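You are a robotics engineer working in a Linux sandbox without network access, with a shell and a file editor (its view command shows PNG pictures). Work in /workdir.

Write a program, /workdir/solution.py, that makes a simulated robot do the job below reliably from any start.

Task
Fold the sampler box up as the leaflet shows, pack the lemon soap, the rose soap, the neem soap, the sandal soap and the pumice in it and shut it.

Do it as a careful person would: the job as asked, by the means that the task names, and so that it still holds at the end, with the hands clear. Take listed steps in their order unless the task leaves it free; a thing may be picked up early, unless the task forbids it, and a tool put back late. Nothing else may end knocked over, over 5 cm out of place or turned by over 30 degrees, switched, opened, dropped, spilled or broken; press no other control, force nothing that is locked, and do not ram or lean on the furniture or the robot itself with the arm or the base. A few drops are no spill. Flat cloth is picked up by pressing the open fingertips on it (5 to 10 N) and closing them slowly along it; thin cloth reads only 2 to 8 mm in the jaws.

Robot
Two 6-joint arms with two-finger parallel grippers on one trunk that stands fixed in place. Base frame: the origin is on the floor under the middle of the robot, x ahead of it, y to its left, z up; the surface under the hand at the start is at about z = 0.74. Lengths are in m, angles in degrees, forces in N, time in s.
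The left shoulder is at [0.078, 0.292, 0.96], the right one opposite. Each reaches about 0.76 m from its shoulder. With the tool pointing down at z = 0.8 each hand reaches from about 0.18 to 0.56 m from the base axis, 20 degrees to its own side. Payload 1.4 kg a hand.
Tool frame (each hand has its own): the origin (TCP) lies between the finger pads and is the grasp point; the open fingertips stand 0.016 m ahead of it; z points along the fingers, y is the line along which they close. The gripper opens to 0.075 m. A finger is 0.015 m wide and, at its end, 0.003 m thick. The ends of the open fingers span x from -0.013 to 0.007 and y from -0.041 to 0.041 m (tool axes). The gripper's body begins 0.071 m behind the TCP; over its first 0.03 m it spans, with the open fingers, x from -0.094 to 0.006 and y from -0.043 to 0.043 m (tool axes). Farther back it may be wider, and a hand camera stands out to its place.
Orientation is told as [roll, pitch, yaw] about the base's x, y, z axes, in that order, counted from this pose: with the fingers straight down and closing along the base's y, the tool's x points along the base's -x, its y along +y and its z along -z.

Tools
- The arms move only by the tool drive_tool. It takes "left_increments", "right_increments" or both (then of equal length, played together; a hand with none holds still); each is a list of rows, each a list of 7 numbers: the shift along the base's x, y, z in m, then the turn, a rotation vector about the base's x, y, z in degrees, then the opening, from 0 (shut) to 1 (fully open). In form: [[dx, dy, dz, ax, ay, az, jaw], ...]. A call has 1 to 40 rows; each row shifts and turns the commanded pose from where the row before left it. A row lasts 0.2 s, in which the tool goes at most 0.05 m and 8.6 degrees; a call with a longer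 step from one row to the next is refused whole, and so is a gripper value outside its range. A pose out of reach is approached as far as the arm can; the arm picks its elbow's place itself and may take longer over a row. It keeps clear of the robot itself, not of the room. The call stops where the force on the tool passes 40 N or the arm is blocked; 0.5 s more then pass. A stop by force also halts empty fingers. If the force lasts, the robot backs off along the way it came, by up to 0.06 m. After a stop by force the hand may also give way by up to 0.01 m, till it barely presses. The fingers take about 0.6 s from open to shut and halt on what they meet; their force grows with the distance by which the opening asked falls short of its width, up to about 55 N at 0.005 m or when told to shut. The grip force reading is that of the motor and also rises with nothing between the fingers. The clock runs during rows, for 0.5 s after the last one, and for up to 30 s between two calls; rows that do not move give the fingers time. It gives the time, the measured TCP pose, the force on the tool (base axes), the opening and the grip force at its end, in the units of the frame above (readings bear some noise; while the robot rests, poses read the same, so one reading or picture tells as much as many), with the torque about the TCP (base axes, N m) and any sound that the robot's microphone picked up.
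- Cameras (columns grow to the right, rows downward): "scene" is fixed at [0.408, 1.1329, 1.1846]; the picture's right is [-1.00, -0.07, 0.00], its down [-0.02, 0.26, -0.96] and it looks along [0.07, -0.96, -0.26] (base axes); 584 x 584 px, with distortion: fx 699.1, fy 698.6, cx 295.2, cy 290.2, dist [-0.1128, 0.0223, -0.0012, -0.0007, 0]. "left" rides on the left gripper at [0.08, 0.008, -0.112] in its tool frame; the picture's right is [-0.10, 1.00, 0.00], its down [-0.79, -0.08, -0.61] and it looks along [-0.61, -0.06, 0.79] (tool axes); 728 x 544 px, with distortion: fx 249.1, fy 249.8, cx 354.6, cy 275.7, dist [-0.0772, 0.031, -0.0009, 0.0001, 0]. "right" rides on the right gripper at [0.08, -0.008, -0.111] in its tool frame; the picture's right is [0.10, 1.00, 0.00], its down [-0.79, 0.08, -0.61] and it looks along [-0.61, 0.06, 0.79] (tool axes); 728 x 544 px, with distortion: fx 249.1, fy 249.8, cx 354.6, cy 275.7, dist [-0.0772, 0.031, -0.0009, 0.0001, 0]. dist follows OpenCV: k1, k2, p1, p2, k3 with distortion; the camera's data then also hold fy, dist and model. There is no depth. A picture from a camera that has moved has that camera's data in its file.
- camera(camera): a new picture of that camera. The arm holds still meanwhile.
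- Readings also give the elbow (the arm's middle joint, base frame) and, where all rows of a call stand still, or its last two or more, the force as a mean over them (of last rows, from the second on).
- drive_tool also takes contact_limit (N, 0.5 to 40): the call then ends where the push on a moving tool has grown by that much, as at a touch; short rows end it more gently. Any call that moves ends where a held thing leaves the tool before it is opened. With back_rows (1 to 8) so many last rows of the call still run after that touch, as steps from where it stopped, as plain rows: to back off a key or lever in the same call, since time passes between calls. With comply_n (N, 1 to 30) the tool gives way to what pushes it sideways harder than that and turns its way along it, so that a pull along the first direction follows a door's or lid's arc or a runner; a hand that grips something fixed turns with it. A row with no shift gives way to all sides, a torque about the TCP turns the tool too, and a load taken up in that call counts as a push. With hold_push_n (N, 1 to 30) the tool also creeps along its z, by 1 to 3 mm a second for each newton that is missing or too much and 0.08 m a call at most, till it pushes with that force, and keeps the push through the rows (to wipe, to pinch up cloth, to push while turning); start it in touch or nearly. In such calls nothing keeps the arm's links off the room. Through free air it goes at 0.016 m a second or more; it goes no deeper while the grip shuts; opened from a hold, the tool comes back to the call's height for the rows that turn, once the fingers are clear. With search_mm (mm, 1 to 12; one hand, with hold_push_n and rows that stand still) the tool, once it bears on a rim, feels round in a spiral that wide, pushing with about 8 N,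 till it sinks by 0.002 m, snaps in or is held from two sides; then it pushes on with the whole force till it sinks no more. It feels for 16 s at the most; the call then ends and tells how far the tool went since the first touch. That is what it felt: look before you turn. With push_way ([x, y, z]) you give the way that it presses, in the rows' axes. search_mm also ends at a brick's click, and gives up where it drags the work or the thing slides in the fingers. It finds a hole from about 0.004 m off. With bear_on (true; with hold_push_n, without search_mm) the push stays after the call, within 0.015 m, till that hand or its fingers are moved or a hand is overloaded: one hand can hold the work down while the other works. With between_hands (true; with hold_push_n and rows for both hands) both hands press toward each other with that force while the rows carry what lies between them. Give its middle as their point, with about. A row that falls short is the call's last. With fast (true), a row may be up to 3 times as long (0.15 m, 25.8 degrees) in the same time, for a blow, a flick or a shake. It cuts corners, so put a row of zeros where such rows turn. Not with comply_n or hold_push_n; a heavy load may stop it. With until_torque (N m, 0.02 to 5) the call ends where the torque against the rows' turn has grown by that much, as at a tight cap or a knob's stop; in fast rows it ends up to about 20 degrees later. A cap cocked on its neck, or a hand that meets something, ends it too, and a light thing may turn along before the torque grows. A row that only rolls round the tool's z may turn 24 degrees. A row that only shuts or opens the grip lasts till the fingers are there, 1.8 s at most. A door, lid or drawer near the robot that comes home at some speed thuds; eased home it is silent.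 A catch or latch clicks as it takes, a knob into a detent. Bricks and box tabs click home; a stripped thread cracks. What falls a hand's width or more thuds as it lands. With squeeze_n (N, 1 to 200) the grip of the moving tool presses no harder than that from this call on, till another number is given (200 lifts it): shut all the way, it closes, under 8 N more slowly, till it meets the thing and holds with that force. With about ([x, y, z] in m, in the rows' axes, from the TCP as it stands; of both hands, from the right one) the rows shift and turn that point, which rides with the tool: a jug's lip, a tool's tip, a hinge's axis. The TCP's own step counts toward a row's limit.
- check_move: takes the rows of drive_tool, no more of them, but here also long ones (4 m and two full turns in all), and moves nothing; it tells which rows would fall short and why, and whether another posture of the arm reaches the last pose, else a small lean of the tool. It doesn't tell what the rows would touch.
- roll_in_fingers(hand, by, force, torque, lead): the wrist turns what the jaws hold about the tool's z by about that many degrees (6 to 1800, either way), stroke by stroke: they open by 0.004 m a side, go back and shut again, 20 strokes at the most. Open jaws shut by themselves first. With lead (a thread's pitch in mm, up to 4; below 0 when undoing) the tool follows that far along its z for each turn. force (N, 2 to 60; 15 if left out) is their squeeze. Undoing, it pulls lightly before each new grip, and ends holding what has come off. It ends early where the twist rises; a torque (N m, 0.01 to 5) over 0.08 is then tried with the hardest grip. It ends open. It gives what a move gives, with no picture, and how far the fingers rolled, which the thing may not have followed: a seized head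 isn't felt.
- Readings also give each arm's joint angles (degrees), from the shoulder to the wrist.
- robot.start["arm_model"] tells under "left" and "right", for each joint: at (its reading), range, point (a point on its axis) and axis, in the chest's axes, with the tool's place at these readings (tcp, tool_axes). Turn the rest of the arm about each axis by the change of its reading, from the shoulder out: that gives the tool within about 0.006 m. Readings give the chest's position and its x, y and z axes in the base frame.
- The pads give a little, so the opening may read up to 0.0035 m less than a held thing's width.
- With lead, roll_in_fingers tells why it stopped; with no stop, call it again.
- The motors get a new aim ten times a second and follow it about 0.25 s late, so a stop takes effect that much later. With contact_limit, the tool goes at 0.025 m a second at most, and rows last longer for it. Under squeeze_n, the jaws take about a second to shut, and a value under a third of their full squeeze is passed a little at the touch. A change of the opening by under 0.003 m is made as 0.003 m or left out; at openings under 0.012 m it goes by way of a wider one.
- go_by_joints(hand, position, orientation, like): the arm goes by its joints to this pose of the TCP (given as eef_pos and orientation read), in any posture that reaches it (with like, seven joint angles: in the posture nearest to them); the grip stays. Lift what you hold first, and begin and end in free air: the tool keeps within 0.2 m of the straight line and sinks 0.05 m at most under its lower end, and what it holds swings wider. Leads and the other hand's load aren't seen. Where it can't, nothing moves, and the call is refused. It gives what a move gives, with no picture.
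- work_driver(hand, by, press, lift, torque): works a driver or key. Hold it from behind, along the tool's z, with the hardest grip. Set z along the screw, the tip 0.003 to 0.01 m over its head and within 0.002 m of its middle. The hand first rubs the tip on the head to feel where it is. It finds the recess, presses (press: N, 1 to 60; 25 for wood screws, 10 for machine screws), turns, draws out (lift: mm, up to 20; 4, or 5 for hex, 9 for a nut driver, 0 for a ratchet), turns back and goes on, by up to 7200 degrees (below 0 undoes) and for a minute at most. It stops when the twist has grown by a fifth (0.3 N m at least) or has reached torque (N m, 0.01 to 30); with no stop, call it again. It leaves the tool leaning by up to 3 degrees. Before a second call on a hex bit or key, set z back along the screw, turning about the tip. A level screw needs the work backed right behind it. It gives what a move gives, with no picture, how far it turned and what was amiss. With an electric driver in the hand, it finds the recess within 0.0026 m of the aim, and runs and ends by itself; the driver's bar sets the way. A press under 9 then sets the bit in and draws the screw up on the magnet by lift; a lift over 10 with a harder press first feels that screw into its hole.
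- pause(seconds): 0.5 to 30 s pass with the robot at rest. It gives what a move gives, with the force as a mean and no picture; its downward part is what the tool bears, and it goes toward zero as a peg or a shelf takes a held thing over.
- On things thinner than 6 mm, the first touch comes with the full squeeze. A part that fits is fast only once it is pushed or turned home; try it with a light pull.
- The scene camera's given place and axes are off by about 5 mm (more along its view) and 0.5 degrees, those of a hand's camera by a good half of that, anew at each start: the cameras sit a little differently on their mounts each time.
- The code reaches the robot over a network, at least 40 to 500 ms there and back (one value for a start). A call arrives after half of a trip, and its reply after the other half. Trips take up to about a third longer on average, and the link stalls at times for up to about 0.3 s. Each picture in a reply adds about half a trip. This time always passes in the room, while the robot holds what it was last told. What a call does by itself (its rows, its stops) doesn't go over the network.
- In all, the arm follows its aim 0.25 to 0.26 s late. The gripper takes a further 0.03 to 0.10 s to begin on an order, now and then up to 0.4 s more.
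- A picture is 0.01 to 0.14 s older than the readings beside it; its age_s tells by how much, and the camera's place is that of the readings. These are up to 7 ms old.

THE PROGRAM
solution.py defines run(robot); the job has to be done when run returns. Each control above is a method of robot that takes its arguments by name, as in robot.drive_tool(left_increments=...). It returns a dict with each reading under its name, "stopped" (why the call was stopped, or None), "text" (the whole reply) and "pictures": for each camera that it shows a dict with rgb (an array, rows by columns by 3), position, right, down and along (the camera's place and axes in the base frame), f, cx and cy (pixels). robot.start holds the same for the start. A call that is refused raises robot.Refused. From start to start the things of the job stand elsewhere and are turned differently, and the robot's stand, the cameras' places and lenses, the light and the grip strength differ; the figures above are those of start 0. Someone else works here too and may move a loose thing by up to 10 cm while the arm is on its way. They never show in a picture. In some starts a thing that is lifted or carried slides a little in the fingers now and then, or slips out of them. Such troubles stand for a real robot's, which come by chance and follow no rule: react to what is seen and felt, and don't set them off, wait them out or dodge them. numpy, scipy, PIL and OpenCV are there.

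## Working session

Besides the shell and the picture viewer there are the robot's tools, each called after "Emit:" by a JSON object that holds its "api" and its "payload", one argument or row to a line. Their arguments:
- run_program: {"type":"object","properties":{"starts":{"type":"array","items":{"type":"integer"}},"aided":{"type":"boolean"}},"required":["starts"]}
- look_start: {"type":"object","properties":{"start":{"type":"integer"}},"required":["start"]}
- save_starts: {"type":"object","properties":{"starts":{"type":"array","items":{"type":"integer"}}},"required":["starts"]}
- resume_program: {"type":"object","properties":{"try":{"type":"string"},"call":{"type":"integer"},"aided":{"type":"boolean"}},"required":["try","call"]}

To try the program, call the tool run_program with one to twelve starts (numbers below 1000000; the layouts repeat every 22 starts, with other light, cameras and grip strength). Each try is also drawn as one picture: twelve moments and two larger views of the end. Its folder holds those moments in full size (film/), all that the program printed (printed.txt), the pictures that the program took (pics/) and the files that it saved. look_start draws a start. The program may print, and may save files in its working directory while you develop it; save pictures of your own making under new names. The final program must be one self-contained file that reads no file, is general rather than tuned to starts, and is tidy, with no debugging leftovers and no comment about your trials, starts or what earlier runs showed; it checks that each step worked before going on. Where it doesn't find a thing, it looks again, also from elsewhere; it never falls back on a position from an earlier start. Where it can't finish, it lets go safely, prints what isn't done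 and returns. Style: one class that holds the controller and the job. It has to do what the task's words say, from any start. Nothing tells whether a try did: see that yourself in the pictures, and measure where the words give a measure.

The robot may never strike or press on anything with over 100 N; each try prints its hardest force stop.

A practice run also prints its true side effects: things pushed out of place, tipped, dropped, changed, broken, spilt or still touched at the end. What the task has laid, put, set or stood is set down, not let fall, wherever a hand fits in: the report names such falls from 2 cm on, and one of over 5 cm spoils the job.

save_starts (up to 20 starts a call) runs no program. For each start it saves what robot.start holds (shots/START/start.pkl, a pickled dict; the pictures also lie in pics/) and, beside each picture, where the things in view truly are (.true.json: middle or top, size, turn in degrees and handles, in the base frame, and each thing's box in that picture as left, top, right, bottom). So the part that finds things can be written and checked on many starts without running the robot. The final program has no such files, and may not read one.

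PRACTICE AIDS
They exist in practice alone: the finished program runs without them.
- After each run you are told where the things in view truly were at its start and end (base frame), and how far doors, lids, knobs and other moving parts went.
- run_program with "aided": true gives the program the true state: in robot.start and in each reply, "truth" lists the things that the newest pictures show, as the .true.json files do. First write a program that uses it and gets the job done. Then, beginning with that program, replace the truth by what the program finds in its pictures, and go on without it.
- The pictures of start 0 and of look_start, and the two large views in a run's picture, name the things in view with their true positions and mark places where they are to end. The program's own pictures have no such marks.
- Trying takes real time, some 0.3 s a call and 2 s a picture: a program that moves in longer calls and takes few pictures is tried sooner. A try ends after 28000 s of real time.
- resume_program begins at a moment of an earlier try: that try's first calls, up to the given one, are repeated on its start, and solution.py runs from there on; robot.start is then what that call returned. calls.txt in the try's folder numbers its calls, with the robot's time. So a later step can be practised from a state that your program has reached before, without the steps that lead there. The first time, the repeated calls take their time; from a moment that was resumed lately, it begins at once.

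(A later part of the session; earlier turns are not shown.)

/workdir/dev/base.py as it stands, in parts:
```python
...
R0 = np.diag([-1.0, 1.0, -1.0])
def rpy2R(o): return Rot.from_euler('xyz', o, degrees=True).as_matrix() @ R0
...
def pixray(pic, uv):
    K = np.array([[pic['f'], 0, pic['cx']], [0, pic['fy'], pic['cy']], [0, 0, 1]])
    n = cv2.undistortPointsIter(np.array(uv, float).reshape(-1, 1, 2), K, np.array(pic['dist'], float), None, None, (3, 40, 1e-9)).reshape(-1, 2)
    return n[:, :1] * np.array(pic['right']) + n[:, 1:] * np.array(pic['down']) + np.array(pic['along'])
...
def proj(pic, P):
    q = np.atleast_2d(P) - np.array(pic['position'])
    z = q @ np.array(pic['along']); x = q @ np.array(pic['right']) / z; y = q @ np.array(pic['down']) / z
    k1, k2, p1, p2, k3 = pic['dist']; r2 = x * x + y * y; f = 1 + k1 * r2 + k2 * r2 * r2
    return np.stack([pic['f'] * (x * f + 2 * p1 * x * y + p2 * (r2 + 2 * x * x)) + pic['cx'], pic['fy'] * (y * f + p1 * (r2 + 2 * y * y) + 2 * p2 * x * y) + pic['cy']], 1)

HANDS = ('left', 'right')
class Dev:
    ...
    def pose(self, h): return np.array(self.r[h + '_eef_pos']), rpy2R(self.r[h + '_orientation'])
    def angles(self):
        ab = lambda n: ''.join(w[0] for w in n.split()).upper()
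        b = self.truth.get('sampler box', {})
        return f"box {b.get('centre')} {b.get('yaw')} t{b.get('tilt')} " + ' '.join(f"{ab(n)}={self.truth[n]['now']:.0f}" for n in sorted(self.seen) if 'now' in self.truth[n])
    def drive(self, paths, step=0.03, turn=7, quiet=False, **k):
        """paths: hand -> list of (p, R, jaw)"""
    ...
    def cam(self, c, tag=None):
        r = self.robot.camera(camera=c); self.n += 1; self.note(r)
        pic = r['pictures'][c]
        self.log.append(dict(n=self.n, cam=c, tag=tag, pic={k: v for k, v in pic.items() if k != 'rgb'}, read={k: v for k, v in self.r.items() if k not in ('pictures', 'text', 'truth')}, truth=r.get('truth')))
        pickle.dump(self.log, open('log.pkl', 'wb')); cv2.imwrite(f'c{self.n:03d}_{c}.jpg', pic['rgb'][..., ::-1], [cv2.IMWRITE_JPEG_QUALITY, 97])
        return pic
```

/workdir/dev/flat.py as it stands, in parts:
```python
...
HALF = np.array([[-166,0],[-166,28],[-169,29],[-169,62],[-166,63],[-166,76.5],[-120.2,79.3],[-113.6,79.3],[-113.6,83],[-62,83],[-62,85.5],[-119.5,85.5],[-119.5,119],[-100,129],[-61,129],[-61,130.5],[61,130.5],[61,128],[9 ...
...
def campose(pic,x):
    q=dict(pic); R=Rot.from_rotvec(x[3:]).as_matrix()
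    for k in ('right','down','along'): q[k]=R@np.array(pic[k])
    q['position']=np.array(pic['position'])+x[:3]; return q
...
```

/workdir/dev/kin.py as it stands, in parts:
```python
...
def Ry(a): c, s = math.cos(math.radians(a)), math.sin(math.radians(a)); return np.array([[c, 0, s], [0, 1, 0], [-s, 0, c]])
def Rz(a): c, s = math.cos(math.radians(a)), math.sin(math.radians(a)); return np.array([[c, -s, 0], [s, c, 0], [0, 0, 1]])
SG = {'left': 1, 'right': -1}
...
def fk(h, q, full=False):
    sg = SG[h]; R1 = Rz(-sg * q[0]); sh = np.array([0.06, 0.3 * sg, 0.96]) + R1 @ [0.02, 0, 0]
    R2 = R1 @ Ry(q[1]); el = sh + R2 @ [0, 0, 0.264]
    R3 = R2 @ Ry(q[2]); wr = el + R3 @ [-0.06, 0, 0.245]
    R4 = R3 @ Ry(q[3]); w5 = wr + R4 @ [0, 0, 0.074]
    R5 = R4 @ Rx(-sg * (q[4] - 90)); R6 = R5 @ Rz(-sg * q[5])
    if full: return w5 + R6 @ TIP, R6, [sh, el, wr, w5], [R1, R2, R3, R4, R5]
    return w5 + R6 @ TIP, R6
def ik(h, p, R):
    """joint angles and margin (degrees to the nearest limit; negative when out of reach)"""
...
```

```bash
cd /workdir; cat > dev/calmodel.py <<'E'
for f in ('base','kin','flat'): exec(open(f'/workdir/dev/{f}.py').read())
import sys
M=pickle.load(open(sys.argv[1]+'/M.pkl','rb'))
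def torq(h,q):
    p,R,(sh,el,wr,w5),(R1,R2,R3,R4,R5)=fk(h,q,True)
    ms=[(1.0,(sh+el)/2),(1.0,(el+wr)/2),(0.45,(wr+w5)/2),(0.4,w5),(0.55,w5+R@[0.0,0,0.08])]
    ax=[R1[:,1],R1[:,1],R1[:,1],-SG[h]*R4[:,0]]; pts=[sh,el,wr,w5]; first=[0,1,2,4]
    return np.r_[0,[sum(m*np.cross(c-o,[0,0,-9.8])@a for m,c in ms[f:]) for a,o,f in zip(ax,pts,first)],0]
def basis(h,q):
    """twists at the tcp (mm, deg) for each candidate error"""
    p,R,(sh,el,wr,w5),(R1,R2,R3,R4,R5)=fk(h,q,True); b=np.array([0.06,0.3*SG[h],0.92]); tq=torq(h,q)
    tw=lambda a,o: np.r_[np.cross(a,p-o)*17.453,a]
    J=[tw(a,o) for a,o in zip([-SG[h]*np.array([0,0,1.]),R1[:,1],R1[:,1],R1[:,1],-SG[h]*R4[:,0],-SG[h]*R[:,2]],[b,sh,el,wr,w5,w5])]
    lin=lambda a: np.r_[a,0,0,0]; I=np.eye(3); cam=p+R@[0.08,0,-0.112]
    B={'q':(J,4),'c':([lin(a) for a in R.T],3),'r':([tw(a,cam) for a in R.T],0.4),'w':([lin(a) for a in I]+[tw(I[2],[0.35,0,0.74])],1),
       'b':([lin(a) for a in I],10),'t':([tw(a,b) for a in I[:2]],2),'g':([J[i]*tq[i] for i in range(1,5)],1),
       'p':([J[i]*np.tanh(tq[i]/0.05) for i in range(1,5)],1),
       'k':([J[i]*np.radians(q[i]) for i in range(6)],3),'s':([J[i]*f(np.radians(q[i])) for i in range(6) for f in (np.sin,np.cos)],2),
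       'S':([J[i]*f(2*np.radians(q[i])) for i in range(6) for f in (np.sin,np.cos)],1),
       'l':([lin(a) for Rk in (R1,R2,R3,R4,R5) for a in Rk.T],5),
       'a':([tw(Rk[:,i],o) for Rk,o,ii in ((R1,sh,(0,)),(R2,el,(0,2)),(R3,wr,(0,2)),(R4,w5,(2,)),(R5,w5,(1,))) for i in ii],2),
       'T':([tw(a,p) for a in R.T],4),'W':([tw(a,p) for a in I],4)}
    return B
for h in HANDS:
    MM=[m for m in M if m[0]['cam']==h and m[0]['tag']=='blank']; Y=[]; Bs=[]
    for l,x,P,n,m in MM:
        p,R=np.array(l['read'][h+'_eef_pos']),rpy2R(l['read'][h+'_orientation']); pic=l['pic']
        dR=Rot.from_rotvec(x[3:]).as_matrix(); pt=pic['position']+x[:3]+dR@(p-pic['position'])
        Y.append(np.r_[(pt-p)*1000,np.degrees(x[3:])]); q=ik(h,p,R)[0]; Bs.append((basis(h,q),basis(h,(q+ik(h,pt,dR@R)[0])/2) if 0 else None))
    Y=np.array(Y); W=1/np.array([0.6,0.6,0.6,0.1,0.1,0.1])
    print(h,len(Y),'raw mean',np.round(Y.mean(0),1),'sd',np.round(Y.std(0),2))
    for use in sys.argv[2:]:
        A=np.array([np.array([v*B[k][1] for k in use for v in B[k][0]]).T for B,_ in Bs])
        def fit(idx):
            a=(A[idx]*W[None,:,None]).reshape(-1,A.shape[2]); return np.linalg.solve(a.T@a+np.eye(a.shape[1]),a.T@(Y[idx]*W).ravel())
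        z=fit(np.arange(len(Y))); E=np.array([Y[i]-A[i]@fit(np.delete(np.arange(len(Y)),i)) for i in range(len(Y))])
        print('  ',use,'LOO',np.round(np.sqrt((E**2).mean(0)),2))
        if use==sys.argv[-1]:
            i=0
            for k in use: n=len(Bs[0][0][k][0]); print('      ',k,np.round(z[i:i+n]*Bs[0][0][k][1],2)); i+=n
E
python3 dev/calmodel.py runs/008_start20 qcrw qcrwg qcrwgp qcrwbt qcrwk qcrws qcrwl qcrwa qcrwW qcrwT qcrwgk qcrwgs qcrwgl qcrwgla qcrwglabt qcrwgsS qcrwglabtks
```

```text
left 29 raw mean [ 11.3  15.8 -10.9   4.    2.    4.3] sd [4.63 3.71 4.85 1.23 1.59 0.41]
   qcrw LOO [3.18 1.78 1.53 0.34 0.22 0.2 ]
   qcrwg LOO [3.16 1.81 1.56 0.29 0.24 0.2 ]
   qcrwgp LOO [3.18 1.81 1.57 0.31 0.23 0.2 ]
   qcrwbt LOO [3.14 1.65 1.44 0.32 0.25 0.21]
   qcrwk LOO [2.63 1.64 1.56 0.3  0.25 0.25]
   qcrws LOO [2.45 1.49 1.6  0.34 0.27 0.27]
   qcrwl LOO [2.59 2.03 1.47 0.35 0.21 0.2 ]
   qcrwa LOO [2.99 1.69 1.5  0.3  0.25 0.28]
   qcrwW LOO [3.25 1.79 1.56 0.32 0.22 0.21]
   qcrwT LOO [3.18 1.79 1.53 0.34 0.22 0.2 ]
   qcrwgk LOO [2.52 1.65 1.52 0.32 0.24 0.24]
   qcrwgs LOO [2.38 1.57 1.59 0.35 0.28 0.27]
   qcrwgl LOO [2.6  2.03 1.47 0.29 0.25 0.2 ]
   qcrwgla LOO [2.73 1.84 1.54 0.3  0.23 0.23]
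   qcrwglabt LOO [2.42 1.42 1.42 0.23 0.25 0.22]
   qcrwgsS LOO [2.2  1.74 1.6  0.34 0.25 0.3 ]
   qcrwglabtks LOO [2.06 1.5  1.18 0.24 0.24 0.25]
       q [ 3.33 -2.23  4.19  3.82  3.1   4.93]
       c [-4.51  1.44  0.54]
       r [ 0.14 -0.57 -0.1 ]
       w [ 0.16 -0.1  -0.02 -0.53]
       g [ 0.09  0.33  1.77 -0.88]
       l [  1.79   2.85  -0.59  -2.18   2.85 -13.02   1.54   2.85  -5.75  -2.09   2.85   1.03  -2.09   1.02   1.5 ]
       a [-0.26 -0.12  0.19 -0.28 -0.35  0.2   0.02]
       b [15.64 -9.85 -2.37]
       t [-0.31 -1.25]
       k [-0.68  3.07 -4.25  0.93 -0.91  0.16]
       s [-1.3  -1.7  -0.28  1.27 -0.3  -6.78  0.92 -0.06  0.41 -0.06 -0.25  0.12]
right 43 raw mean [-4.6  2.8  1.7  2.4 -2.5 -2.3] sd [2.56 3.49 3.83 0.86 0.69 0.39]
   qcrw LOO [1.92 1.51 1.42 0.43 0.27 0.29]
   qcrwg LOO [1.69 1.55 1.39 0.4  0.25 0.3 ]
   qcrwgp LOO [1.7  1.54 1.41 0.39 0.25 0.31]
   qcrwbt LOO [1.82 1.47 1.04 0.38 0.24 0.31]
   qcrwk LOO [1.55 1.58 1.45 0.41 0.27 0.29]
   qcrws LOO [1.6  1.52 1.42 0.41 0.26 0.29]
   qcrwl LOO [1.48 1.74 1.45 0.44 0.26 0.29]
   qcrwa LOO [1.95 1.58 1.4  0.43 0.27 0.31]
   qcrwW LOO [1.85 1.45 1.46 0.38 0.25 0.31]
   qcrwT LOO [1.92 1.51 1.42 0.43 0.27 0.29]
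   qcrwgk LOO [1.54 1.6  1.46 0.41 0.28 0.28]
   qcrwgs LOO [1.54 1.58 1.44 0.41 0.26 0.29]
   qcrwgl LOO [1.49 1.74 1.45 0.42 0.24 0.3 ]
   qcrwgla LOO [1.5  1.78 1.44 0.43 0.23 0.31]
   qcrwglabt LOO [1.52 1.72 1.05 0.34 0.24 0.3 ]
   qcrwgsS LOO [1.49 1.66 1.47 0.42 0.26 0.33]
   qcrwglabtks LOO [1.57 1.74 1.04 0.34 0.25 0.29]
       q [ 1.07  0.7   0.15 -4.05 -3.77  2.25]
       c [ 5.12 -0.94  0.13]
       r [ 0.09 -0.29  0.06]
       w [-0.14 -0.04  0.08 -0.46]
       g [-0.62  0.81  0.22 -1.81]
       l [ 5.53 -0.27  1.93  0.19 -0.27 -4.01  1.52 -0.27  0.04  0.11 -0.27 -0.74  0.11 -1.98  0.36]
       a [ 0.43  0.1  -0.14  0.07  0.17 -0.33 -0.12]
       b [-13.91  -4.     7.71]
       t [ 0.07 -1.45]
       k [-0.79  3.4  -1.26 -0.88  1.71 -0.41]
       s [ 0.03 -0.69  2.77  3.37 -1.45 -1.35  1.04 -0.04  0.34  3.12  0.44 -0.07]
```

```bash
cd /workdir; cat > /tmp/c.py <<'E'
src=open('/workdir/dev/calmodel.py').read(); exec(src[:src.index('for h in HANDS')])
for h in HANDS:
    MM=[m for m in M if m[0]['cam']==h and m[0]['tag']=='blank']; Y=[]; Bs=[]; Q=[]; Ws=[]; med=[]
    for l,x,P,n,m in MM:
        p,R=np.array(l['read'][h+'_eef_pos']),rpy2R(l['read'][h+'_orientation']); pic=l['pic']
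        dR=Rot.from_rotvec(x[3:]).as_matrix(); pt=pic['position']+x[:3]+dR@(p-pic['position'])
        y=np.r_[(pt-p)*1000,np.degrees(x[3:])]; Y.append(y); q=ik(h,p,R)[0]; Bs.append(basis(h,q)); Q.append(q)
        def res(y):
            w=np.radians(y[3:]); xx=np.r_[p+y[:3]/1000+Rot.from_rotvec(w).as_matrix()@(pic['position']-p)-pic['position'],w]
            return ((proj(campose(pic,xx),P)-m)*n).sum(1)
        J=np.array([(res(y+e*0.01)-res(y))/0.01 for e in np.eye(6)]).T
        C=np.linalg.inv(J.T@J/len(J)*12/0.3**2)+np.diag([0.4,0.4,0.3,0.07,0.07,0.07])**2
        Ws.append(np.linalg.cholesky(np.linalg.inv(C)).T); med.append(np.sqrt(np.diag(C)))
    Y=np.array(Y); Ws=np.array(Ws); Q=np.array(Q); print(h,np.median(med,0))
    def loo(A):
        a=Ws@A; y=(Ws@Y[...,None])[...,0]; H=np.einsum('nij,nik->jk',a,a)+np.eye(a.shape[2]); g=np.einsum('nij,ni->j',a,y)
        E=np.array([Y[i]-A[i]@np.linalg.solve(H-a[i].T@a[i],g-a[i].T@y[i]) for i in range(len(Y))])
        return E,np.sqrt(((Ws@E[...,None])**2).mean()),np.linalg.solve(H,g)
    mk=lambda use: np.array([np.array([v*B[k][1] for k in use for v in B[k][0]]).T for B in Bs])
    for use in ['qcrw','qcrwg','qcrwgl','qcrwgbt','qcrwgk','qcrwgs','qcrwglabtks']:
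        E,s,z=loo(mk(use)); print(use,'%.2f'%s,np.round(np.sqrt((E**2).mean(0)),2),np.round(np.median(abs(E),0)*1.48,2))
    A0=mk('qcrwg'); J=mk('q')/4
    dq=np.sign(np.diff(Q,axis=0,prepend=Q[:1])); E,s,z=loo(np.concatenate([A0,J*dq[:,None,:]*0.3],2)); print('play %.2f'%s,np.round(np.sqrt((E**2).mean(0)),2),z[-6:]*0.3)
    for it in range(4):
        out=[]
        for j in range(6):
            for k in np.arange(1,13):
                ex=np.stack([J[:,:,j]*f(k*np.radians(Q[:,j:j+1])) for f in (np.sin,np.cos)],2)
                E,s,z=loo(np.concatenate([A0,ex],2)); out.append((round(s,2),j,int(k),np.round(z[-2:],2),ex,E))
        out.sort(key=lambda o:o[0]); print([(float(o[0]),o[1],o[2]) for o in out[:5]],out[0][3],np.round(np.sqrt((out[0][5]**2).mean(0)),2)); A0=np.concatenate([A0,out[0][4]],2)
E
python3 /tmp/c.py runs/008_start20
```

```text
left [0.5892 0.5211 0.443  0.1747 0.1176 0.0977]
qcrw 4.07 [3.26 1.66 1.53 0.36 0.21 0.19] [2.62 1.91 1.5  0.24 0.14 0.26]
qcrwg 4.07 [3.23 1.77 1.57 0.31 0.21 0.19] [2.37 1.56 1.51 0.27 0.22 0.25]
qcrwgl 3.52 [2.45 1.81 1.45 0.33 0.24 0.2 ] [2.71 1.9  1.49 0.27 0.25 0.25]
qcrwgbt 3.78 [3.05 1.64 1.45 0.29 0.29 0.2 ] [2.36 1.55 1.47 0.29 0.29 0.22]
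qcrwgk 3.62 [2.44 1.72 1.54 0.35 0.24 0.27] [2.17 1.26 1.67 0.31 0.2  0.31]
qcrwgs 3.74 [2.29 1.55 1.6  0.4  0.29 0.3 ] [2.47 1.51 1.69 0.42 0.19 0.29]
qcrwglabtks 2.82 [1.96 1.42 1.25 0.29 0.24 0.25] [2.48 1.7  1.   0.31 0.26 0.3 ]
play 3.86 [3.02 1.38 1.67 0.32 0.22 0.22] [-0.1724 -0.1144 -0.0316 -0.1259 -0.1086 -0.0397]
[(3.56, 0, 1), (3.57, 0, 2), (3.6, 0, 3), (3.63, 0, 4), (3.69, 0, 5)] [-3.97 -1.69] [2.46 1.57 1.52 0.33 0.25 0.29]
[(3.41, 2, 4), (3.44, 2, 5), (3.47, 2, 1), (3.48, 2, 3), (3.49, 2, 11)] [0.23 0.01] [2.31 1.54 1.46 0.35 0.23 0.29]
[(3.22, 2, 1), (3.23, 2, 2), (3.25, 2, 3), (3.31, 2, 5), (3.35, 0, 4)] [-3.45  0.52] [2.08 1.66 1.43 0.36 0.21 0.27]
[(3.16, 0, 4), (3.16, 0, 5), (3.17, 0, 6), (3.17, 0, 7), (3.18, 0, 3)] [-0.91  0.29] [2.01 1.56 1.43 0.36 0.21 0.28]
right [0.6458 0.6176 0.4918 0.1883 0.1218 0.1127]
qcrw 2.61 [2.04 1.53 1.42 0.43 0.31 0.3 ] [2.39 1.5  1.58 0.57 0.27 0.21]
qcrwg 2.37 [1.77 1.57 1.4  0.41 0.3  0.3 ] [2.51 1.71 1.66 0.47 0.34 0.23]
qcrwgl 2.31 [1.59 1.75 1.39 0.42 0.26 0.31] [1.75 2.   1.54 0.44 0.21 0.24]
qcrwgbt 2.08 [1.65 1.51 1.01 0.33 0.23 0.29] [2.12 1.49 1.17 0.28 0.22 0.23]
qcrwgk 2.35 [1.63 1.65 1.4  0.41 0.3  0.3 ] [2.05 1.82 1.66 0.52 0.3  0.2 ]
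qcrwgs 2.34 [1.63 1.66 1.36 0.41 0.28 0.3 ] [1.96 1.94 1.5  0.51 0.29 0.21]
qcrwglabtks 2.11 [1.53 1.63 0.95 0.33 0.25 0.3 ] [2.03 1.39 1.   0.35 0.21 0.19]
play 2.28 [1.68 1.56 1.41 0.41 0.29 0.26] [-0.1128 -0.0196  0.0002  0.0073 -0.065  -0.072 ]
[(2.35, 0, 1), (2.35, 0, 2), (2.35, 2, 1), (2.35, 3, 1), (2.35, 4, 8)] [-0.53 -0.38] [1.76 1.6  1.37 0.41 0.29 0.3 ]
[(2.33, 2, 1), (2.33, 3, 1), (2.33, 3, 8), (2.34, 2, 2), (2.34, 3, 2)] [0.35 0.33] [1.66 1.65 1.38 0.4  0.29 0.3 ]
[(2.3, 3, 2), (2.31, 3, 1), (2.31, 3, 3), (2.32, 3, 4), (2.32, 3, 8)] [0.15 0.18] [1.65 1.64 1.39 0.41 0.28 0.3 ]
[(2.29, 4, 7), (2.29, 4, 8), (2.3, 1, 1), (2.3, 1, 2), (2.3, 1, 3)] [-0.06 -0.1 ] [1.66 1.64 1.39 0.39 0.28 0.31]
```

```bash
cd /workdir; cat > /tmp/d.py <<'E'
src=open('/workdir/dev/calmodel.py').read(); exec(src[:src.index('for h in HANDS')])
rv=lambda w: Rot.from_rotvec(np.radians(w)).as_matrix()
for h in HANDS:
    MM=[m for m in M if m[0]['cam']==h and m[0]['tag']=='blank']; D=[]
    for l,x,P,n,m in MM:
        p,R=np.array(l['read'][h+'_eef_pos']),rpy2R(l['read'][h+'_orientation']); pic=l['pic']
        dR=Rot.from_rotvec(x[3:]).as_matrix(); pt=pic['position']+x[:3]+dR@(p-pic['position']); q=ik(h,p,R)[0]
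        D.append((q,pt,dR@R,torq(h,q),p,R))
    Q=np.array([d[0] for d in D]); dq=np.sign(np.diff(Q,axis=0,prepend=Q[:1]))
    G={'q':[4]*6,'c':[3]*3+[0.4]*3,'w':[1]*4,'g':[1]*6,'b':[10]*3+[2]*3,'k':[3]*6,'p':[0.3]*6,'T':[10]*3+[4]*3,'W':[10]*3+[4]*3}
    for use in ['qcw','qcwg','qcwgp','qcwgb','qcwgk','qcwgT','qcwgW','cwW','qcwgbkpTW']:
        sig=np.concatenate([G[k] for k in use]); idx=np.cumsum([0]+[len(G[k]) for k in use])
        def f(zz):
            z={k:np.zeros(len(v)) for k,v in G.items()}; z.update({k:(zz*sig)[idx[i]:idx[i+1]] for i,k in enumerate(use)}); out=[]
            for (q,pt,Rt,tq,_,_),s in zip(D,dq):
                p,R=fk(h,q+z['q']+z['g']*tq+z['k']*np.radians(q-Q.mean(0))+z['p']*s); b=np.array([0.06,0.3*SG[h],0.92])
                p=b+z['b'][:3]/1000+rv(z['b'][3:])@(p-b); R=rv(z['b'][3:])@R
                p=p+R@z['T'][:3]/1000+z['W'][:3]/1000; R=rv(z['W'][3:])@R@rv(z['T'][3:])
                c=np.array([0.08,0,-0.112]); p=p+R@(z['c'][:3]/1000+c-rv(z['c'][3:])@c); R=R@rv(z['c'][3:])
                b=np.array([0.35,-0.08,0.74]); p=b+z['w'][:3]/1000+Rz(z['w'][3])@(p-b); R=Rz(z['w'][3])@R
                out.append(np.r_[(pt-p)*1000/0.6,Rot.from_matrix(Rt@R.T).as_rotvec(degrees=True)/0.12])
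            return np.r_[np.ravel(out),zz]
        res=least_squares(f,np.zeros(len(sig))); E=res.fun[:-len(sig)].reshape(-1,6)*([0.6]*3+[0.12]*3)
        print(h,use,np.round(np.sqrt((E**2).mean(0)),2),*[np.round((res.x*sig)[idx[i]:idx[i+1]],1) for i in range(len(use)) if len(use)<6])
        if use=='qcwg':
            E0=E
    if h=='left':
        for d,e in zip(D,E0): print(np.round(d[0]).astype(int),np.round((d[1]-d[4])*1000,1),np.round(e,1))
E
python3 /tmp/d.py runs/008_start20
```

```text
left qcw [2.86 1.54 1.29 0.3  0.2  0.19] [-1.4  0.6 -0.7  4.8  2.2  4.7] [-4.2  2.5  4.1  0.1 -0.5 -0.1] [ 4.4 -5.7 -4.3 -1.9]
left qcwg [2.82 1.53 1.3  0.26 0.2  0.18] [-1.4  0.5 -1.6  4.8  2.2  4.8] [-4.3  2.4  5.6  0.1 -0.4 -0.1] [ 4.  -5.2 -3.5 -1.9] [0.  0.  0.2 0.5 0.6 0. ]
left qcwgp [2.55 1.12 1.27 0.26 0.19 0.19] [-1.4  0.6 -2.   4.9  2.2  4.6] [-4.3  2.4  4.7  0.1 -0.5 -0.1] [ 3.8 -4.9 -3.8 -1.8] [0.  0.  0.2 0.3 0.3 0. ] [-0.2 -0.1 -0.  -0.1 -0.1 -0. ]
left qcwgb [2.62 1.4  1.21 0.2  0.23 0.19] [-0.2  1.4 -1.1  5.5  2.1  4.8] [-4.4  2.3  5.3  0.2 -0.5 -0.1] [ 0.1 -0.  -0.1 -0.8] [-0.   0.1  0.   0.7  1.8  0. ] [13.3 -1.  -8.8 -1.3 -1.4  0.1]
left qcwgk [2.12 1.4  1.09 0.29 0.2  0.23] [-1.4  3.7 -1.3  4.2  2.2  4.8] [-4.6  1.9  2.8  0.2 -0.5 -0.1] [ 3.  -3.8 -2.6 -1.9] [ 0.  -0.2  0.   1.6 -2.  -0. ] [-1.5  0.8 -0.2  0.9 -1.   0.1]
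left qcwgT [2.82 1.53 1.3  0.26 0.2  0.18] [-1.4  0.5 -1.6  4.8  2.2  2.4] [-0.4  0.   0.4 -0.  -0.  -0. ] [ 4.  -5.2 -3.4 -1.9] [0.  0.  0.2 0.5 0.6 0. ] [-4.7  0.6  4.6  0.1 -0.4 -2.5]
left qcwgW [2.78 1.44 1.39 0.22 0.2  0.18] [-0.3 -0.8 -0.6  5.8  2.   4.7] [-4.4  2.2  5.1  0.1 -0.5 -0.2] [ 0.1 -0.  -0.1 -0.8] [-0.   0.1 -0.1  0.7  0.8  0. ] [13.5 -1.2 -8.5 -0.2 -0.4 -0. ]
left cwW [4.09 3.01 4.42 0.43 0.61 0.49] [-2.9 -5.1  5.8 -0.5 -0.3 -4.7] [ 0.1  0.1 -0.1  0.4] [ 9.  14.3 -6.   4.3  1.6 -0.4]
left qcwgbkpTW [2.01 1.19 0.9  0.21 0.2  0.2 ]
[43 67 42 70 87 80] [  5.2  20.8 -11.6] [-4.1  0.4 -0.9 -0.1  0.2 -0.4]
[37 32 87 57 83 75] [ 11.5  16.9 -10. ] [ 1.9 -1.5  0.6  0.   0.2 -0.2]
[ 40  58  63  46  89 103] [  9.6  22.1 -13.2] [ 1.4  1.9  2.3 -0.1 -0.2  0.1]
[ 44  40  77  54 104 106] [ 10.3  24.1 -10.8] [ 0.2  1.7 -0.4 -0.4 -0.2 -0.2]
[ 63  44  79  43 116  -8] [14.8 15.3 -6.6] [ 0.6  1.1 -1.   0.3  0.   0.2]
[43 50 70 41 99 18] [10.1 14.2 -8. ] [-0.4 -0.7  1.6 -0.  -0.2  0.2]
[ 50  47  85  40  99 -38] [ 8.2 13.6 -7.5] [-0.2  0.6 -0.6  0.1 -0.1  0.2]
[45 55 55 72 75  8] [11.9 12.2 -6.7] [ 2.8 -1.6 -0.1 -0.3  0.1 -0.2]
[ 48  28 109   6  77  99] [ 19.6  15.2 -22.5] [ 4.2  0.8 -0.1  0.6  0.2 -0.1]
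[48 51 77 52 86 16] [14.9 14.2 -5.3] [ 3.3 -0.7  1.   0.   0.1  0.2]
[ 52  27 101  25 112  22] [12.7 15.7 -8.9] [-1.6  0.1 -0.2 -0.  -0.1  0.2]
[ 52  44  90  24  71 111] [ 16.4  18.6 -21.5] [ 3.8  1.4 -0.5  0.7 -0.1  0.1]
[ 35  16 112  31  88 101] [  9.1  19.  -17. ] [-0.9  0.2 -0.8 -0.4 -0.4 -0.2]
[ 45  16 115  20  90  13] [ 13.4  14.  -11.5] [ 1.2  0.5 -0.1 -0.3  0.   0. ]
[53 50 53 72 93 87] [15.6 21.4 -9.5] [ 2.7 -0.8  1.1  0.2  0.1  0.2]
[33 67 51 82 72 77] [ 5.6 17.  -7.6] [-0.8 -0.3 -0.3 -0.   0.1  0.1]
[ 47  35 101  35  64   2] [12.3 13.6 -9.9] [ 2.1  2.2 -1.1  0.1  0.1  0. ]
[44 38 95 30 93 31] [10.5 14.2 -8. ] [-1.6 -1.2  1.7 -0.  -0.  -0.1]
[ 46  41  83  36 112  77] [12.9 20.2 -8.2] [ 0.  -0.1  1.8 -0.  -0.1  0. ]
[ 59  60  58  71 100 -11] [15.4 14.1 -3.8] [ 2.7 -0.4 -1.6  0.1 -0.4  0.3]
[28 69 41 66 65 68] [ -2.8  11.5 -14.7] [-8.9 -1.6 -0.  -0.2  0.4 -0.1]
[27 62 46 71 75 54] [ -0.1  10.2 -10.5] [-6.5 -3.9  0.5 -0.   0.2 -0. ]
[ 34  25 120  22  70  98] [ 10.5  18.9 -17.5] [ 0.3  2.9 -1.1 -0.3 -0.2 -0. ]
[ 58  15 115  16  94 -20] [ 11.9  14.9 -14.5] [-0.1  1.8 -2.4 -0.2 -0.2 -0.2]
[ 56  40  84  25 116  38] [13.1 14.3 -9.9] [-2.1 -2.6  0.6  0.2 -0.1 -0.3]
[ 49  50  79  45 110 -11] [13.1 11.1 -7. ] [ 1.4 -2.1 -2.6 -0.5  0.2 -0.1]
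[49 39 83 55 99 65] [13.1 18.6 -6.1] [-0.5 -1.4  1.   0.2  0.  -0. ]
[35 49 89  3 56 85] [ 13.7   7.8 -20.4] [-0.9  0.4  2.5  0.2 -0.3  0.1]
[ 56  38  95  38 114  -3] [15.6 14.8 -6.2] [ 1.3  1.  -2.  -0.1  0.   0.3]
right qcw [1.78 1.41 1.35 0.41 0.26 0.29] [ 0.4 -0.1  0.4 -3.5 -0.6  1.7] [ 5.3 -1.2 -1.7  0.  -0.3  0.1] [-8.5 -6.   0.1 -1.2]
right qcwg [1.57 1.43 1.31 0.37 0.23 0.29] [ 0.4 -0.8 -0.  -3.3 -0.6  1.7] [ 5.2 -1.3 -1.   0.  -0.2  0.1] [-8.7 -6.1 -1.  -1.2] [ 0.   0.1  0.   0.7 -0.4  0. ]
right qcwgp [1.48 1.4  1.3  0.37 0.24 0.24] [ 0.4 -0.5 -0.3 -3.2 -0.6  1.7] [ 5.2 -1.3 -1.3  0.  -0.2  0.1] [-9.4 -6.6 -1.1 -1.2] [ 0.   0.   0.1  0.7 -0.5  0. ] [-0.1  0.   0.   0.  -0.  -0.1]
right qcwgb [1.51 1.4  0.97 0.29 0.22 0.28] [-0.3  1.3 -0.7 -3.3 -0.9  1.9] [ 5.  -1.3 -0.1  0.1 -0.3  0.1] [-0.1 -0.   0.  -0.3] [-0.   0.   0.1  0.6  1.2  0. ] [-12.4  -3.1   0.3   0.4  -1.3  -0.1]
right qcwgk [1.39 1.49 1.35 0.37 0.25 0.26] [ 0.4  0.7  0.2 -3.5 -0.6  1.7] [ 5.1 -1.2 -1.9  0.  -0.2  0.1] [-8.3 -5.8 -0.8 -1.2] [ 0.  -0.1  0.1  0.4 -1.4  0. ] [-0.1  0.6 -0.6 -0.4 -0.4 -0.1]
right qcwgT [1.57 1.43 1.31 0.37 0.23 0.29] [ 0.4 -0.8 -0.  -3.3 -0.6  0.9] [ 0.4 -0.1 -0.1  0.   0.   0. ] [-8.7 -6.1 -1.  -1.2] [-0.   0.1  0.   0.7 -0.4  0. ] [ 4.4 -0.6 -1.2  0.  -0.2  0.9]
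right qcwgW [1.56 1.33 1.36 0.31 0.21 0.28] [-0.2  0.5 -0.7 -3.  -0.8  1.7] [ 4.9 -1.   0.1  0.1 -0.2  0.1] [-0.1 -0.   0.  -0.3] [-0.   0.   0.1  0.6  0.7  0. ] [-10.9  -3.    4.4   0.3  -0.8  -0.3]
right cwW [1.67 2.43 4.09 0.54 0.57 0.34] [ 3.2  3.2 -3.5 -0.1 -0.4  1.7] [-0.  0. -0. -0.] [-2.3  2.6 -1.5  2.  -2.5 -0.7]
right qcwgbkpTW [1.32 1.37 0.94 0.3  0.24 0.21]
```

```bash
cd /workdir; cat > /tmp/c.py <<'E'
src=open('/workdir/dev/calmodel.py').read(); exec(src[:src.index('for h in HANDS')])
for h in HANDS:
    MM=[m for m in M if m[0]['cam']==h and m[0]['tag']=='blank']; Y=[]; Bs=[]; Q=[]; PP=[]; RR=[]
    for l,x,P,n,m in MM:
        p,R=np.array(l['read'][h+'_eef_pos']),rpy2R(l['read'][h+'_orientation']); pic=l['pic']
        dR=Rot.from_rotvec(x[3:]).as_matrix(); pt=pic['position']+x[:3]+dR@(p-pic['position'])
        y=np.r_[(pt-p)*1000,np.degrees(x[3:])]; Y.append(y); q=ik(h,p,R)[0]; Bs.append(basis(h,q)); Q.append(q); PP.append(p); RR.append(R)
    Y=np.array(Y); Q=np.array(Q); PP=np.array(PP); RR=np.array(RR); n=len(Y)
    mk=lambda use: np.array([np.array([v*B[k][1] for k in use for v in B[k][0]]).T for B in Bs])
    A=mk('qcrwgb').reshape(n*6,-1); J=mk('q')/4
    dq=np.sign(np.diff(Q,axis=0,prepend=Q[:1])); Ap=(J*dq[:,None,:]*0.1).reshape(n*6,-1)
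    K0=A@A.T+Ap@Ap.T+np.diag(np.tile([0.6,0.6,0.5,0.15,0.12,0.1],n)**2)
    def ev(K):
        Ki=np.linalg.inv(K); a=Ki@Y.ravel(); E=np.array([np.linalg.solve(Ki[6*i:6*i+6,6*i:6*i+6],a[6*i:6*i+6]) for i in range(n)])
        return round(0.5*(Y.ravel()@a+np.linalg.slogdet(K)[1]),1),np.round(np.sqrt((E**2).mean(0)),2)
    print(h,'base',*ev(K0))
    rbf=lambda X,l: np.exp(-0.5*((X[:,None]-X[None])**2).sum(2)/l**2)
    S=np.diag([2,2,2,0.3,0.3,0.3])**2
    for name,X,ls in [('pos',PP,[0.001,0.05,0.1,0.2]),('rot',RR.reshape(n,9),[0.3,0.6,1.2]),('q',Q,[15,30,60]),('time',np.arange(n)[:,None],[1,2,5])]:
        print('  ',name,*min((ev(K0+np.kron(rbf(X,l),S))+(l,) for l in ls),key=lambda t:t[0]))
    for l in (0.01,2,5,10,20,40):
        K=K0.copy()
        for j in range(6): K+=0.25**2*np.kron(rbf(Q[:,j:j+1],l),np.ones((6,6)))*np.outer(J[:,:,j].ravel(),J[:,:,j].ravel())
        print('   perjoint',l,*ev(K))
E
python3 /tmp/c.py runs/008_start20
```

```text
left base 404.8 [3.01 1.37 1.59 0.3  0.23 0.21]
   pos 74.9 [2.97 1.37 1.58 0.29 0.22 0.2 ] 0.001
   rot 103.4 [3.92 1.24 1.73 0.33 0.21 0.26] 0.3
   q 56.7 [2.02 1.1  1.34 0.27 0.25 0.24] 30
   time 91.9 [3.19 1.37 1.92 0.41 0.26 0.22] 1
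   perjoint 0.01 130.2 [2.87 1.67 1.63 0.31 0.28 0.22]
   perjoint 2 186.6 [2.65 1.93 2.38 0.39 0.26 0.37]
   perjoint 5 216.5 [2.15 1.69 2.05 0.41 0.23 0.39]
   perjoint 10 246.8 [2.13 1.46 1.77 0.38 0.26 0.32]
   perjoint 20 278.6 [2.23 1.44 1.64 0.36 0.25 0.3 ]
   perjoint 40 303.0 [2.38 1.4  1.54 0.34 0.24 0.26]
right base 457.5 [1.58 1.55 1.42 0.43 0.25 0.25]
   pos 88.4 [1.6  1.53 1.4  0.42 0.26 0.25] 0.001
   rot 91.0 [1.6  1.67 1.54 0.46 0.25 0.31] 0.3
   q 84.9 [1.78 1.66 1.3  0.4  0.25 0.26] 15
   time 103.2 [1.52 1.26 2.01 0.43 0.25 0.34] 1
   perjoint 0.01 184.7 [1.78 1.66 1.69 0.47 0.27 0.26]
   perjoint 2 315.7 [1.98 2.08 1.84 0.5  0.35 0.35]
   perjoint 5 376.7 [1.69 1.7  1.65 0.47 0.3  0.32]
   perjoint 10 415.3 [1.66 1.53 1.5  0.44 0.27 0.32]
   perjoint 20 424.7 [1.62 1.51 1.44 0.42 0.26 0.28]
   perjoint 40 436.7 [1.56 1.52 1.43 0.43 0.26 0.27]
```

```bash
cd /workdir; cat > /tmp/e.py <<'E'
src=open('/workdir/dev/calmodel.py').read(); exec(src[:src.index('for h in HANDS')])
for h in HANDS:
    MM=[m for m in M if m[0]['cam']==h and m[0]['tag']=='blank']
    def intr(pic,z):
        q=dict(pic); q['f']=pic['f']+z[0]; q['fy']=pic['fy']+z[1]; q['cx']=pic['cx']+z[2]; q['cy']=pic['cy']+z[3]; q['dist']=np.array(pic['dist'])+np.r_[z[4:8]/100,0]; return q
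    H=0;g=0;c0=[]
    for l,x,P,n,m in MM:
        f=lambda y: ((proj(campose(intr(l['pic'],y[6:]),x+y[:6]/1000),P)-m)*n).sum(1)+y[14]
        r=f(np.zeros(15)); J=np.array([(f(e*0.01)-r)/0.01 for e in np.eye(15)]).T
        A,B=J[:,:6],J[:,6:]; Pj=lambda v: v-A@np.linalg.lstsq(A,v,rcond=None)[0]
        Bp,rp=Pj(B),Pj(r); H=H+Bp.T@Bp; g=g+Bp.T@rp; c0.append(rp)
    z=-np.linalg.solve(H,g); c0=np.concatenate(c0)
    print(h,l['pic']['f'],l['pic']['dist'],z,'rms',c0.std(),np.sqrt((c0@c0+z@g)/len(c0)))
    print([round(m[0]['pic']['age_s'],2) for m in MM][:10])
    l=MM[3][0]; p,R=np.array(l['read'][h+'_eef_pos']),rpy2R(l['read'][h+'_orientation'])
    T=np.array([rpy2R(m[0]['read'][h+'_orientation']).T@(m[0]['pic']['position']-m[0]['read'][h+'_eef_pos']) for m in MM]); print(T.mean(0)*1000,T.std(0)*1000)
E
python3 /tmp/e.py runs/008_start20
```

```text
left 249.1 [-0.0772  0.031  -0.0009  0.0001  0.    ] [ 1.1338  0.631  -0.8651 -1.7894 -0.2989  0.0638 -0.2431 -0.0122 -0.4608] rms 0.3776881164916336 0.33461170327222167
[0.02, 0.04, 0.05, 0.02, 0.04, 0.03, 0.03, 0.04, 0.02, 0.04]
[  79.9207    7.7698 -112.2939] [0.3529 0.3397 0.1771]
right 249.1 [-0.0772  0.031  -0.0009  0.0001  0.    ] [ 1.3895  0.6064 -0.8561 -1.1314 -0.5649  0.2018 -0.2524 -0.0995 -0.5889] rms 0.37122367996075034 0.33183991689059783
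[0.03, 0.04, 0.03, 0.03, 0.02, 0.04, 0.04, 0.04, 0.03, 0.03]
[  80.134    -7.7989 -111.5878] [0.1888 0.1688 0.207 ]
```

```bash
cd /workdir
cat > dev/tips.py <<'E'
def find_tips(pic, rgb, p, R, w):
    """pixel places of the two near fingertip corners"""
    g = cv2.GaussianBlur(rgb.astype(np.float32).mean(2), (0, 0), 0.5); out = []
    for s in (1, -1):
        c = proj(pic, p + R @ [0.004, s * (w / 2 + 0.001), 0.016])[0]; x0, y0 = int(c[0]) - 22, int(c[1]) - 20
        sub = cv2.resize(g[y0:y0 + 50, x0:x0 + 44], None, fx=4, fy=4, interpolation=cv2.INTER_CUBIC)
        lo = np.percentile(sub[-30:], 10); hi = np.median(sub[:30])
        m = (sub < lo + 0.5 * (min(hi, np.percentile(sub[:120], 40)) - lo)).astype(np.uint8)
        n, lab = cv2.connectedComponents(m); k = np.bincount(lab[-1][m[-1] > 0], minlength=1).argmax()
        ys, xs = np.nonzero(lab == k); top = ys.min()
        if k == 0 or top < 8 or hi - lo < 30 or np.ptp(xs[ys < top + 12]) > 34: return None
        out.append([x0 + (xs[ys < top + 8].mean() + 0.5) / 4 - 0.5, y0 + (top + 0.0) / 4 - 0.5])
    return np.array(out)
def tip_place(pic, uv, R, w):
    d = pixray(pic, uv); t = np.linalg.lstsq(np.c_[d[0], -d[1]], R[:, 1] * (w + 0.002), rcond=None)[0]
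    return np.array(pic['position']) + (d[0] * t[0] + d[1] * t[1]) / 2
E
cat > /tmp/a.py <<'E'
for f in ('base','kin','flat','tips'): exec(open(f'/workdir/dev/{f}.py').read())
import glob
al={h:[] for h in HANDS}; crops=[]
for d in sorted(glob.glob('/workdir/shots/*'),key=lambda s:int(s.split('/')[-1])):
    s=pickle.load(open(d+'/start.pkl','rb'))
    for h in HANDS:
        pic=s['pictures'][h]; p,R=np.array(s[h+'_eef_pos']),rpy2R(s[h+'_orientation']); w=s[h+'_gripper_width']
        uv=find_tips(pic,pic['rgb'],p,R,w)
        if uv is None: continue
        t=R.T@(tip_place(pic,uv,R,w)-p)*1000; al[h].append(t)
        if len(crops)<10:
            for u in uv:
                x,y=int(u[0])-12,int(u[1])-8; c=cv2.resize(pic['rgb'][y:y+24,x:x+24,::-1],None,fx=6,fy=6,interpolation=cv2.INTER_NEAREST); cv2.circle(c,(int((u[0]-x+0.5)*6),int((u[1]-y+0.5)*6)),2,(0,0,255),-1); crops.append(c)
for h in HANDS: print(h,len(al[h]),np.mean(al[h],0),np.std(al[h],0),np.median(al[h],0))
cv2.imwrite('/workdir/v/a.png',np.hstack(crops))
d='/workdir/runs/008_start20'
for h in HANDS:
    T=[]
    for l in pickle.load(open(d+'/log.pkl','rb')):
        if l['cam']!=h: continue
        im=cv2.imread(f"{d}/c{l['n']:03d}_{h}.jpg"); p,R=np.array(l['read'][h+'_eef_pos']),rpy2R(l['read'][h+'_orientation']); w=l['read'][h+'_gripper_width']
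        uv=find_tips(l['pic'],im,p,R,w)
        if uv is not None: T.append(R.T@(tip_place(l['pic'],uv,R,w)-l['pic']['position'])*1000+[80,8*SG[h],-112])
    print(h,len(T),np.median(T,0),np.std(T,0))
E
python3 /tmp/a.py
```

```text
left 24 [ 8.1783  0.1908 10.0896] [4.0612 2.3273 4.6111] [ 6.8262 -0.5039 11.6826]
right 26 [ 7.174  -0.4572 13.2396] [2.9725 1.5429 2.8548] [ 7.5739 -0.4552 13.8768]
left 27 [12.8582 -1.1275  9.4254] [0.2196 0.241  0.5685]
right 53 [ 2.8649  0.9602 12.489 ] [2.7335 1.1679 3.0764]
```

View /workdir/v/a.png

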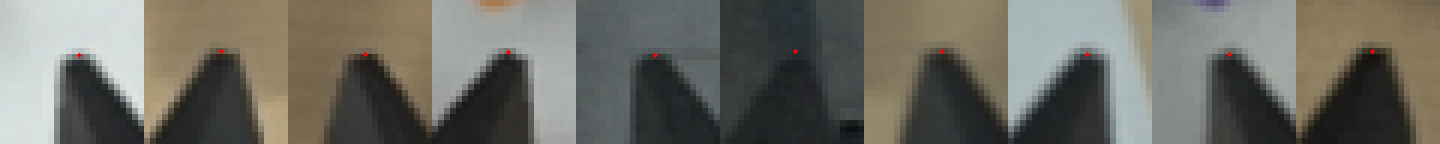

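```bash
cd /workdir; sed -i 's/(w + 0.002)/(w + 0.0035)/' dev/tips.py
cat > dev/cal.py <<'E'
def cal_basis(h, q):
    p, R, (sh, el, wr, w5), (R1, R2, R3, R4, R5) = fk(h, q, True); b = np.array([0.06, 0.3 * SG[h], 0.92]); I = np.eye(3)
    tw = lambda a, o: np.r_[np.cross(a, p - o) * 17.453, a]; lin = lambda a: np.r_[a, 0, 0, 0]
    J = [tw(a, o) for a, o in zip([I[2], R1[:, 1], R1[:, 1], R1[:, 1], R4[:, 0], R[:, 2]], [b, sh, el, wr, w5, w5])]
    return np.array([j * s for j, s in zip(J, [1.5, 1.5, 1.5, 4, 4, 4])] + [lin(a) * 8 for a in I] + [lin(a) * 1 for a in R.T] + [tw(a, p) * 0.4 for a in R.T] + [tw(a, b) * 0.7 for a in I[:2]]).T
class Cal:
    S = np.diag([2, 2, 1.5, 0.25, 0.25, 0.25]) ** 2
    def __init__(self, h): self.h = h; self.Q = []; self.Y = []; self.mount = np.zeros(3)
    def add(self, read, pic, x):
        h = self.h; p, R = np.array(read[h + '_eef_pos']), rpy2R(read[h + '_orientation'])
        dR = Rot.from_rotvec(x[3:]).as_matrix(); pt = pic['position'] + x[:3] + dR @ (p + R @ self.mount - pic['position'])
        self.Q.append(ik(h, p, R)[0]); self.Y.append(np.r_[(pt - p) * 1000, np.degrees(x[3:])])
    def solve(self):
        Q = np.array(self.Q); self.A = np.vstack([cal_basis(self.h, q) for q in Q])
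        K = self.A @ self.A.T + np.kron(np.exp(-0.5 * ((Q[:, None] - Q[None]) ** 2).sum(2) / 25 ** 2), self.S) + np.diag(np.tile([0.8, 0.8, 0.6, 0.2, 0.2, 0.15], len(Q)) ** 2)
        self.al = np.linalg.solve(K, np.ravel(self.Y)); self.th = self.A.T @ self.al
    def err(self, p, R):
        q = ik(self.h, p, R)[0]
        return cal_basis(self.h, q) @ self.th + self.S @ (np.exp(-0.5 * ((np.array(self.Q) - q) ** 2).sum(1) / 25 ** 2) @ self.al.reshape(-1, 6))
    def true(self, p, R):
        e = self.err(p, R); return p + e[:3] / 1000, Rot.from_rotvec(e[3:], degrees=True).as_matrix() @ R
    def read(self, pt, Rt):
        p, R = pt, Rt
        for _ in range(3):
            e = self.err(p, R); p, R = pt - e[:3] / 1000, Rot.from_rotvec(-e[3:], degrees=True).as_matrix() @ Rt
        return p, R
def load_cal(d):
    C = {h: Cal(h) for h in HANDS}; M = pickle.load(open(d + '/M.pkl', 'rb'))
    for h in HANDS:
        T = []
        for l, x, *_ in M:
            if l['cam'] != h: continue
            im = cv2.imread(f"{d}/c{l['n']:03d}_{h}.jpg"); p, R = np.array(l['read'][h + '_eef_pos']), rpy2R(l['read'][h + '_orientation']); w = l['read'][h + '_gripper_width']
            uv = find_tips(l['pic'], im, p, R, w)
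            if uv is not None: T.append(R.T @ (tip_place(l['pic'], uv, R, w) - p))
        C[h].mount = np.median(T, 0) - [0.0056, 0, 0.0155]
        for l, x, *_ in M:
            if l['cam'] == h: C[h].add(l['read'], l['pic'], x)
        C[h].solve()
    return C
TIPC = np.array([-0.002, 0, 0.016])
def ori(yaw=0, tilt=0, toward=0):
    """fingers down, turned by yaw; then the body leans by tilt toward the heading 'toward'"""
    return Rz(toward) @ Ry(tilt) @ Rz(-toward) @ Rz(yaw) @ R0
class Exp(Dev):
    def __init__(self, robot, cal='/workdir/runs/008_start20'):
        super().__init__(robot); import sys; sys.stdout = open('log.txt', 'w', buffering=1)
        f = cal + '/cal.pkl'
        if not os.path.exists(f): pickle.dump({h: c.__dict__ for h, c in load_cal(cal).items()}, open(f, 'wb'))
        self.C = {h: Cal(h) for h in HANDS}
        for h, d in pickle.load(open(f, 'rb')).items(): self.C[h].__dict__ = d
        self.frame()
    def frame(self):
        b = self.truth['sampler box']; self.pb = np.array(b['centre'][:2] + [0.74]); self.Rb = Rz(b['yaw'] + 90)
    def wp(self, h, tip, R, jaw=None, off=TIPC):
        """tip (mm, box frame, z from the table)"""
        Rw = self.Rb @ R; p, Rr = self.C[h].read(self.pb + self.Rb @ np.array(tip) / 1000 - Rw @ off, Rw)
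        m = ik(h, p, Rr)[1]
        if m < 2: print('   REACH', h, tip, np.round(ik(h, p, Rr)[0]))
        return p, Rr, jaw
    def tip(self, h, off=TIPC):
        p, R = self.C[h].true(*self.pose(h)); return np.round(self.Rb.T @ (p + R @ off - self.pb) * 1000, 1)
    def mv(self, paths, **k):
        r = self.drive({h: [self.wp(h, *w) for w in ws] for h, ws in paths.items()}, quiet=True, **k)
        extra = [l for l in r['text'].split('\n') if not l.startswith(('left_', 'right_', 'chest', 'clock', 'left joints', 'right joints', 'truth'))]
        print(f'#{self.n}', *[f"{h[0]} {np.round(np.array(ws[-1][0], float))} at {self.tip(h, *ws[-1][3:])} F{r[h + '_wrist_force']}" for h, ws in paths.items()], r['stopped'] or '', ' | '.join(extra)[:200], '\n      ', self.angles())
        return r
    def home(self, h, tip, R, jaw=None):
        b = self.wp(h, tip, R); qa, qb = ik(h, *self.cmd[h])[0], ik(h, *b[:2])[0]; n = int(max(1, np.abs(qb - qa).max() / 7))
        self.drive({h: [(*fk(h, qa + (qb - qa) * (i + 1) / n), jaw) for i in range(n)]}, quiet=True, step=0.045, turn=8.4)
E
cat > dev/mk.sh <<'E'
cd /workdir; cat dev/base.py dev/kin.py dev/flat.py dev/tips.py dev/cal.py dev/$1.py > solution.py
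E
cat > dev/sheet.py <<'E'
import sys,glob,cv2,numpy as np
d=sorted(glob.glob('/workdir/runs/*'))[-1] if sys.argv[1]=='last' else glob.glob(f'/workdir/runs/{sys.argv[1]}_*')[0]
fs=sorted(glob.glob(d+'/c*.jpg'))
if len(sys.argv)>2: fs=[f for f in fs if int(f.split('/c')[-1][:3]) in map(int,sys.argv[2:])]
ims=[]
for f in fs:
    im=cv2.imread(f)
    if 'scene' in f: im=im[110:546]
    else: im=cv2.rotate(im,cv2.ROTATE_180)
    im=cv2.resize(im,(480,360),interpolation=cv2.INTER_AREA); cv2.putText(im,f.split('/')[-1][1:-4],(4,16),0,0.55,(0,255,255),1); ims.append(im)
c=3 if len(ims)>4 else 2
while len(ims)%c: ims.append(ims[0]*0)
cv2.imwrite('/workdir/v/a.png',np.vstack([np.hstack(ims[i:i+c]) for i in range(0,len(ims),c)]))
E
cat > dev/e4.py <<'E'
def run(robot):
    D = Exp(robot); D.cam('scene')
    L = ori(0, 30, 90); Rr = ori(0, 15, -90)
    D.home('right', [0, -150, 80], Rr, 0); D.home('left', [0, 20, 80], L, 0)
    for z in (10, 5, 3, 1, -1, -3): D.mv({'left': [([0, 20, z], L)]})
    for z in (8, 4, 2, 0): D.mv({'right': [([0, -140, z], Rr)]})
    D.cam('right')
    for v in (-134, -131, -128): D.mv({'right': [([0, v, 0.5], Rr)]})
    for a in (10, 20, 30, 45):
        D.mv({'right': [([0, -81.5 - 46 * np.cos(np.radians(a)), 0.5 + 46 * np.sin(np.radians(a))], Rr)]})
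    D.cam('right'); D.cam('scene')
    for v in (-100, -85): D.mv({'right': [([0, v, 33], Rr)]})
    D.mv({'right': [([0, -140, 33], Rr)]}); robot.pause(seconds=3); D.cam('scene'); print(D.angles())
    for v in (-75, -65, -55):
        D.mv({'right': [([0, v, 30], Rr)]}); D.mv({'right': [([0, -130, 33], Rr)]})
    D.cam('right'); robot.pause(seconds=10); D.cam('scene'); print(D.angles())
E
sh dev/mk.sh e4
```

```text
(no output)
```

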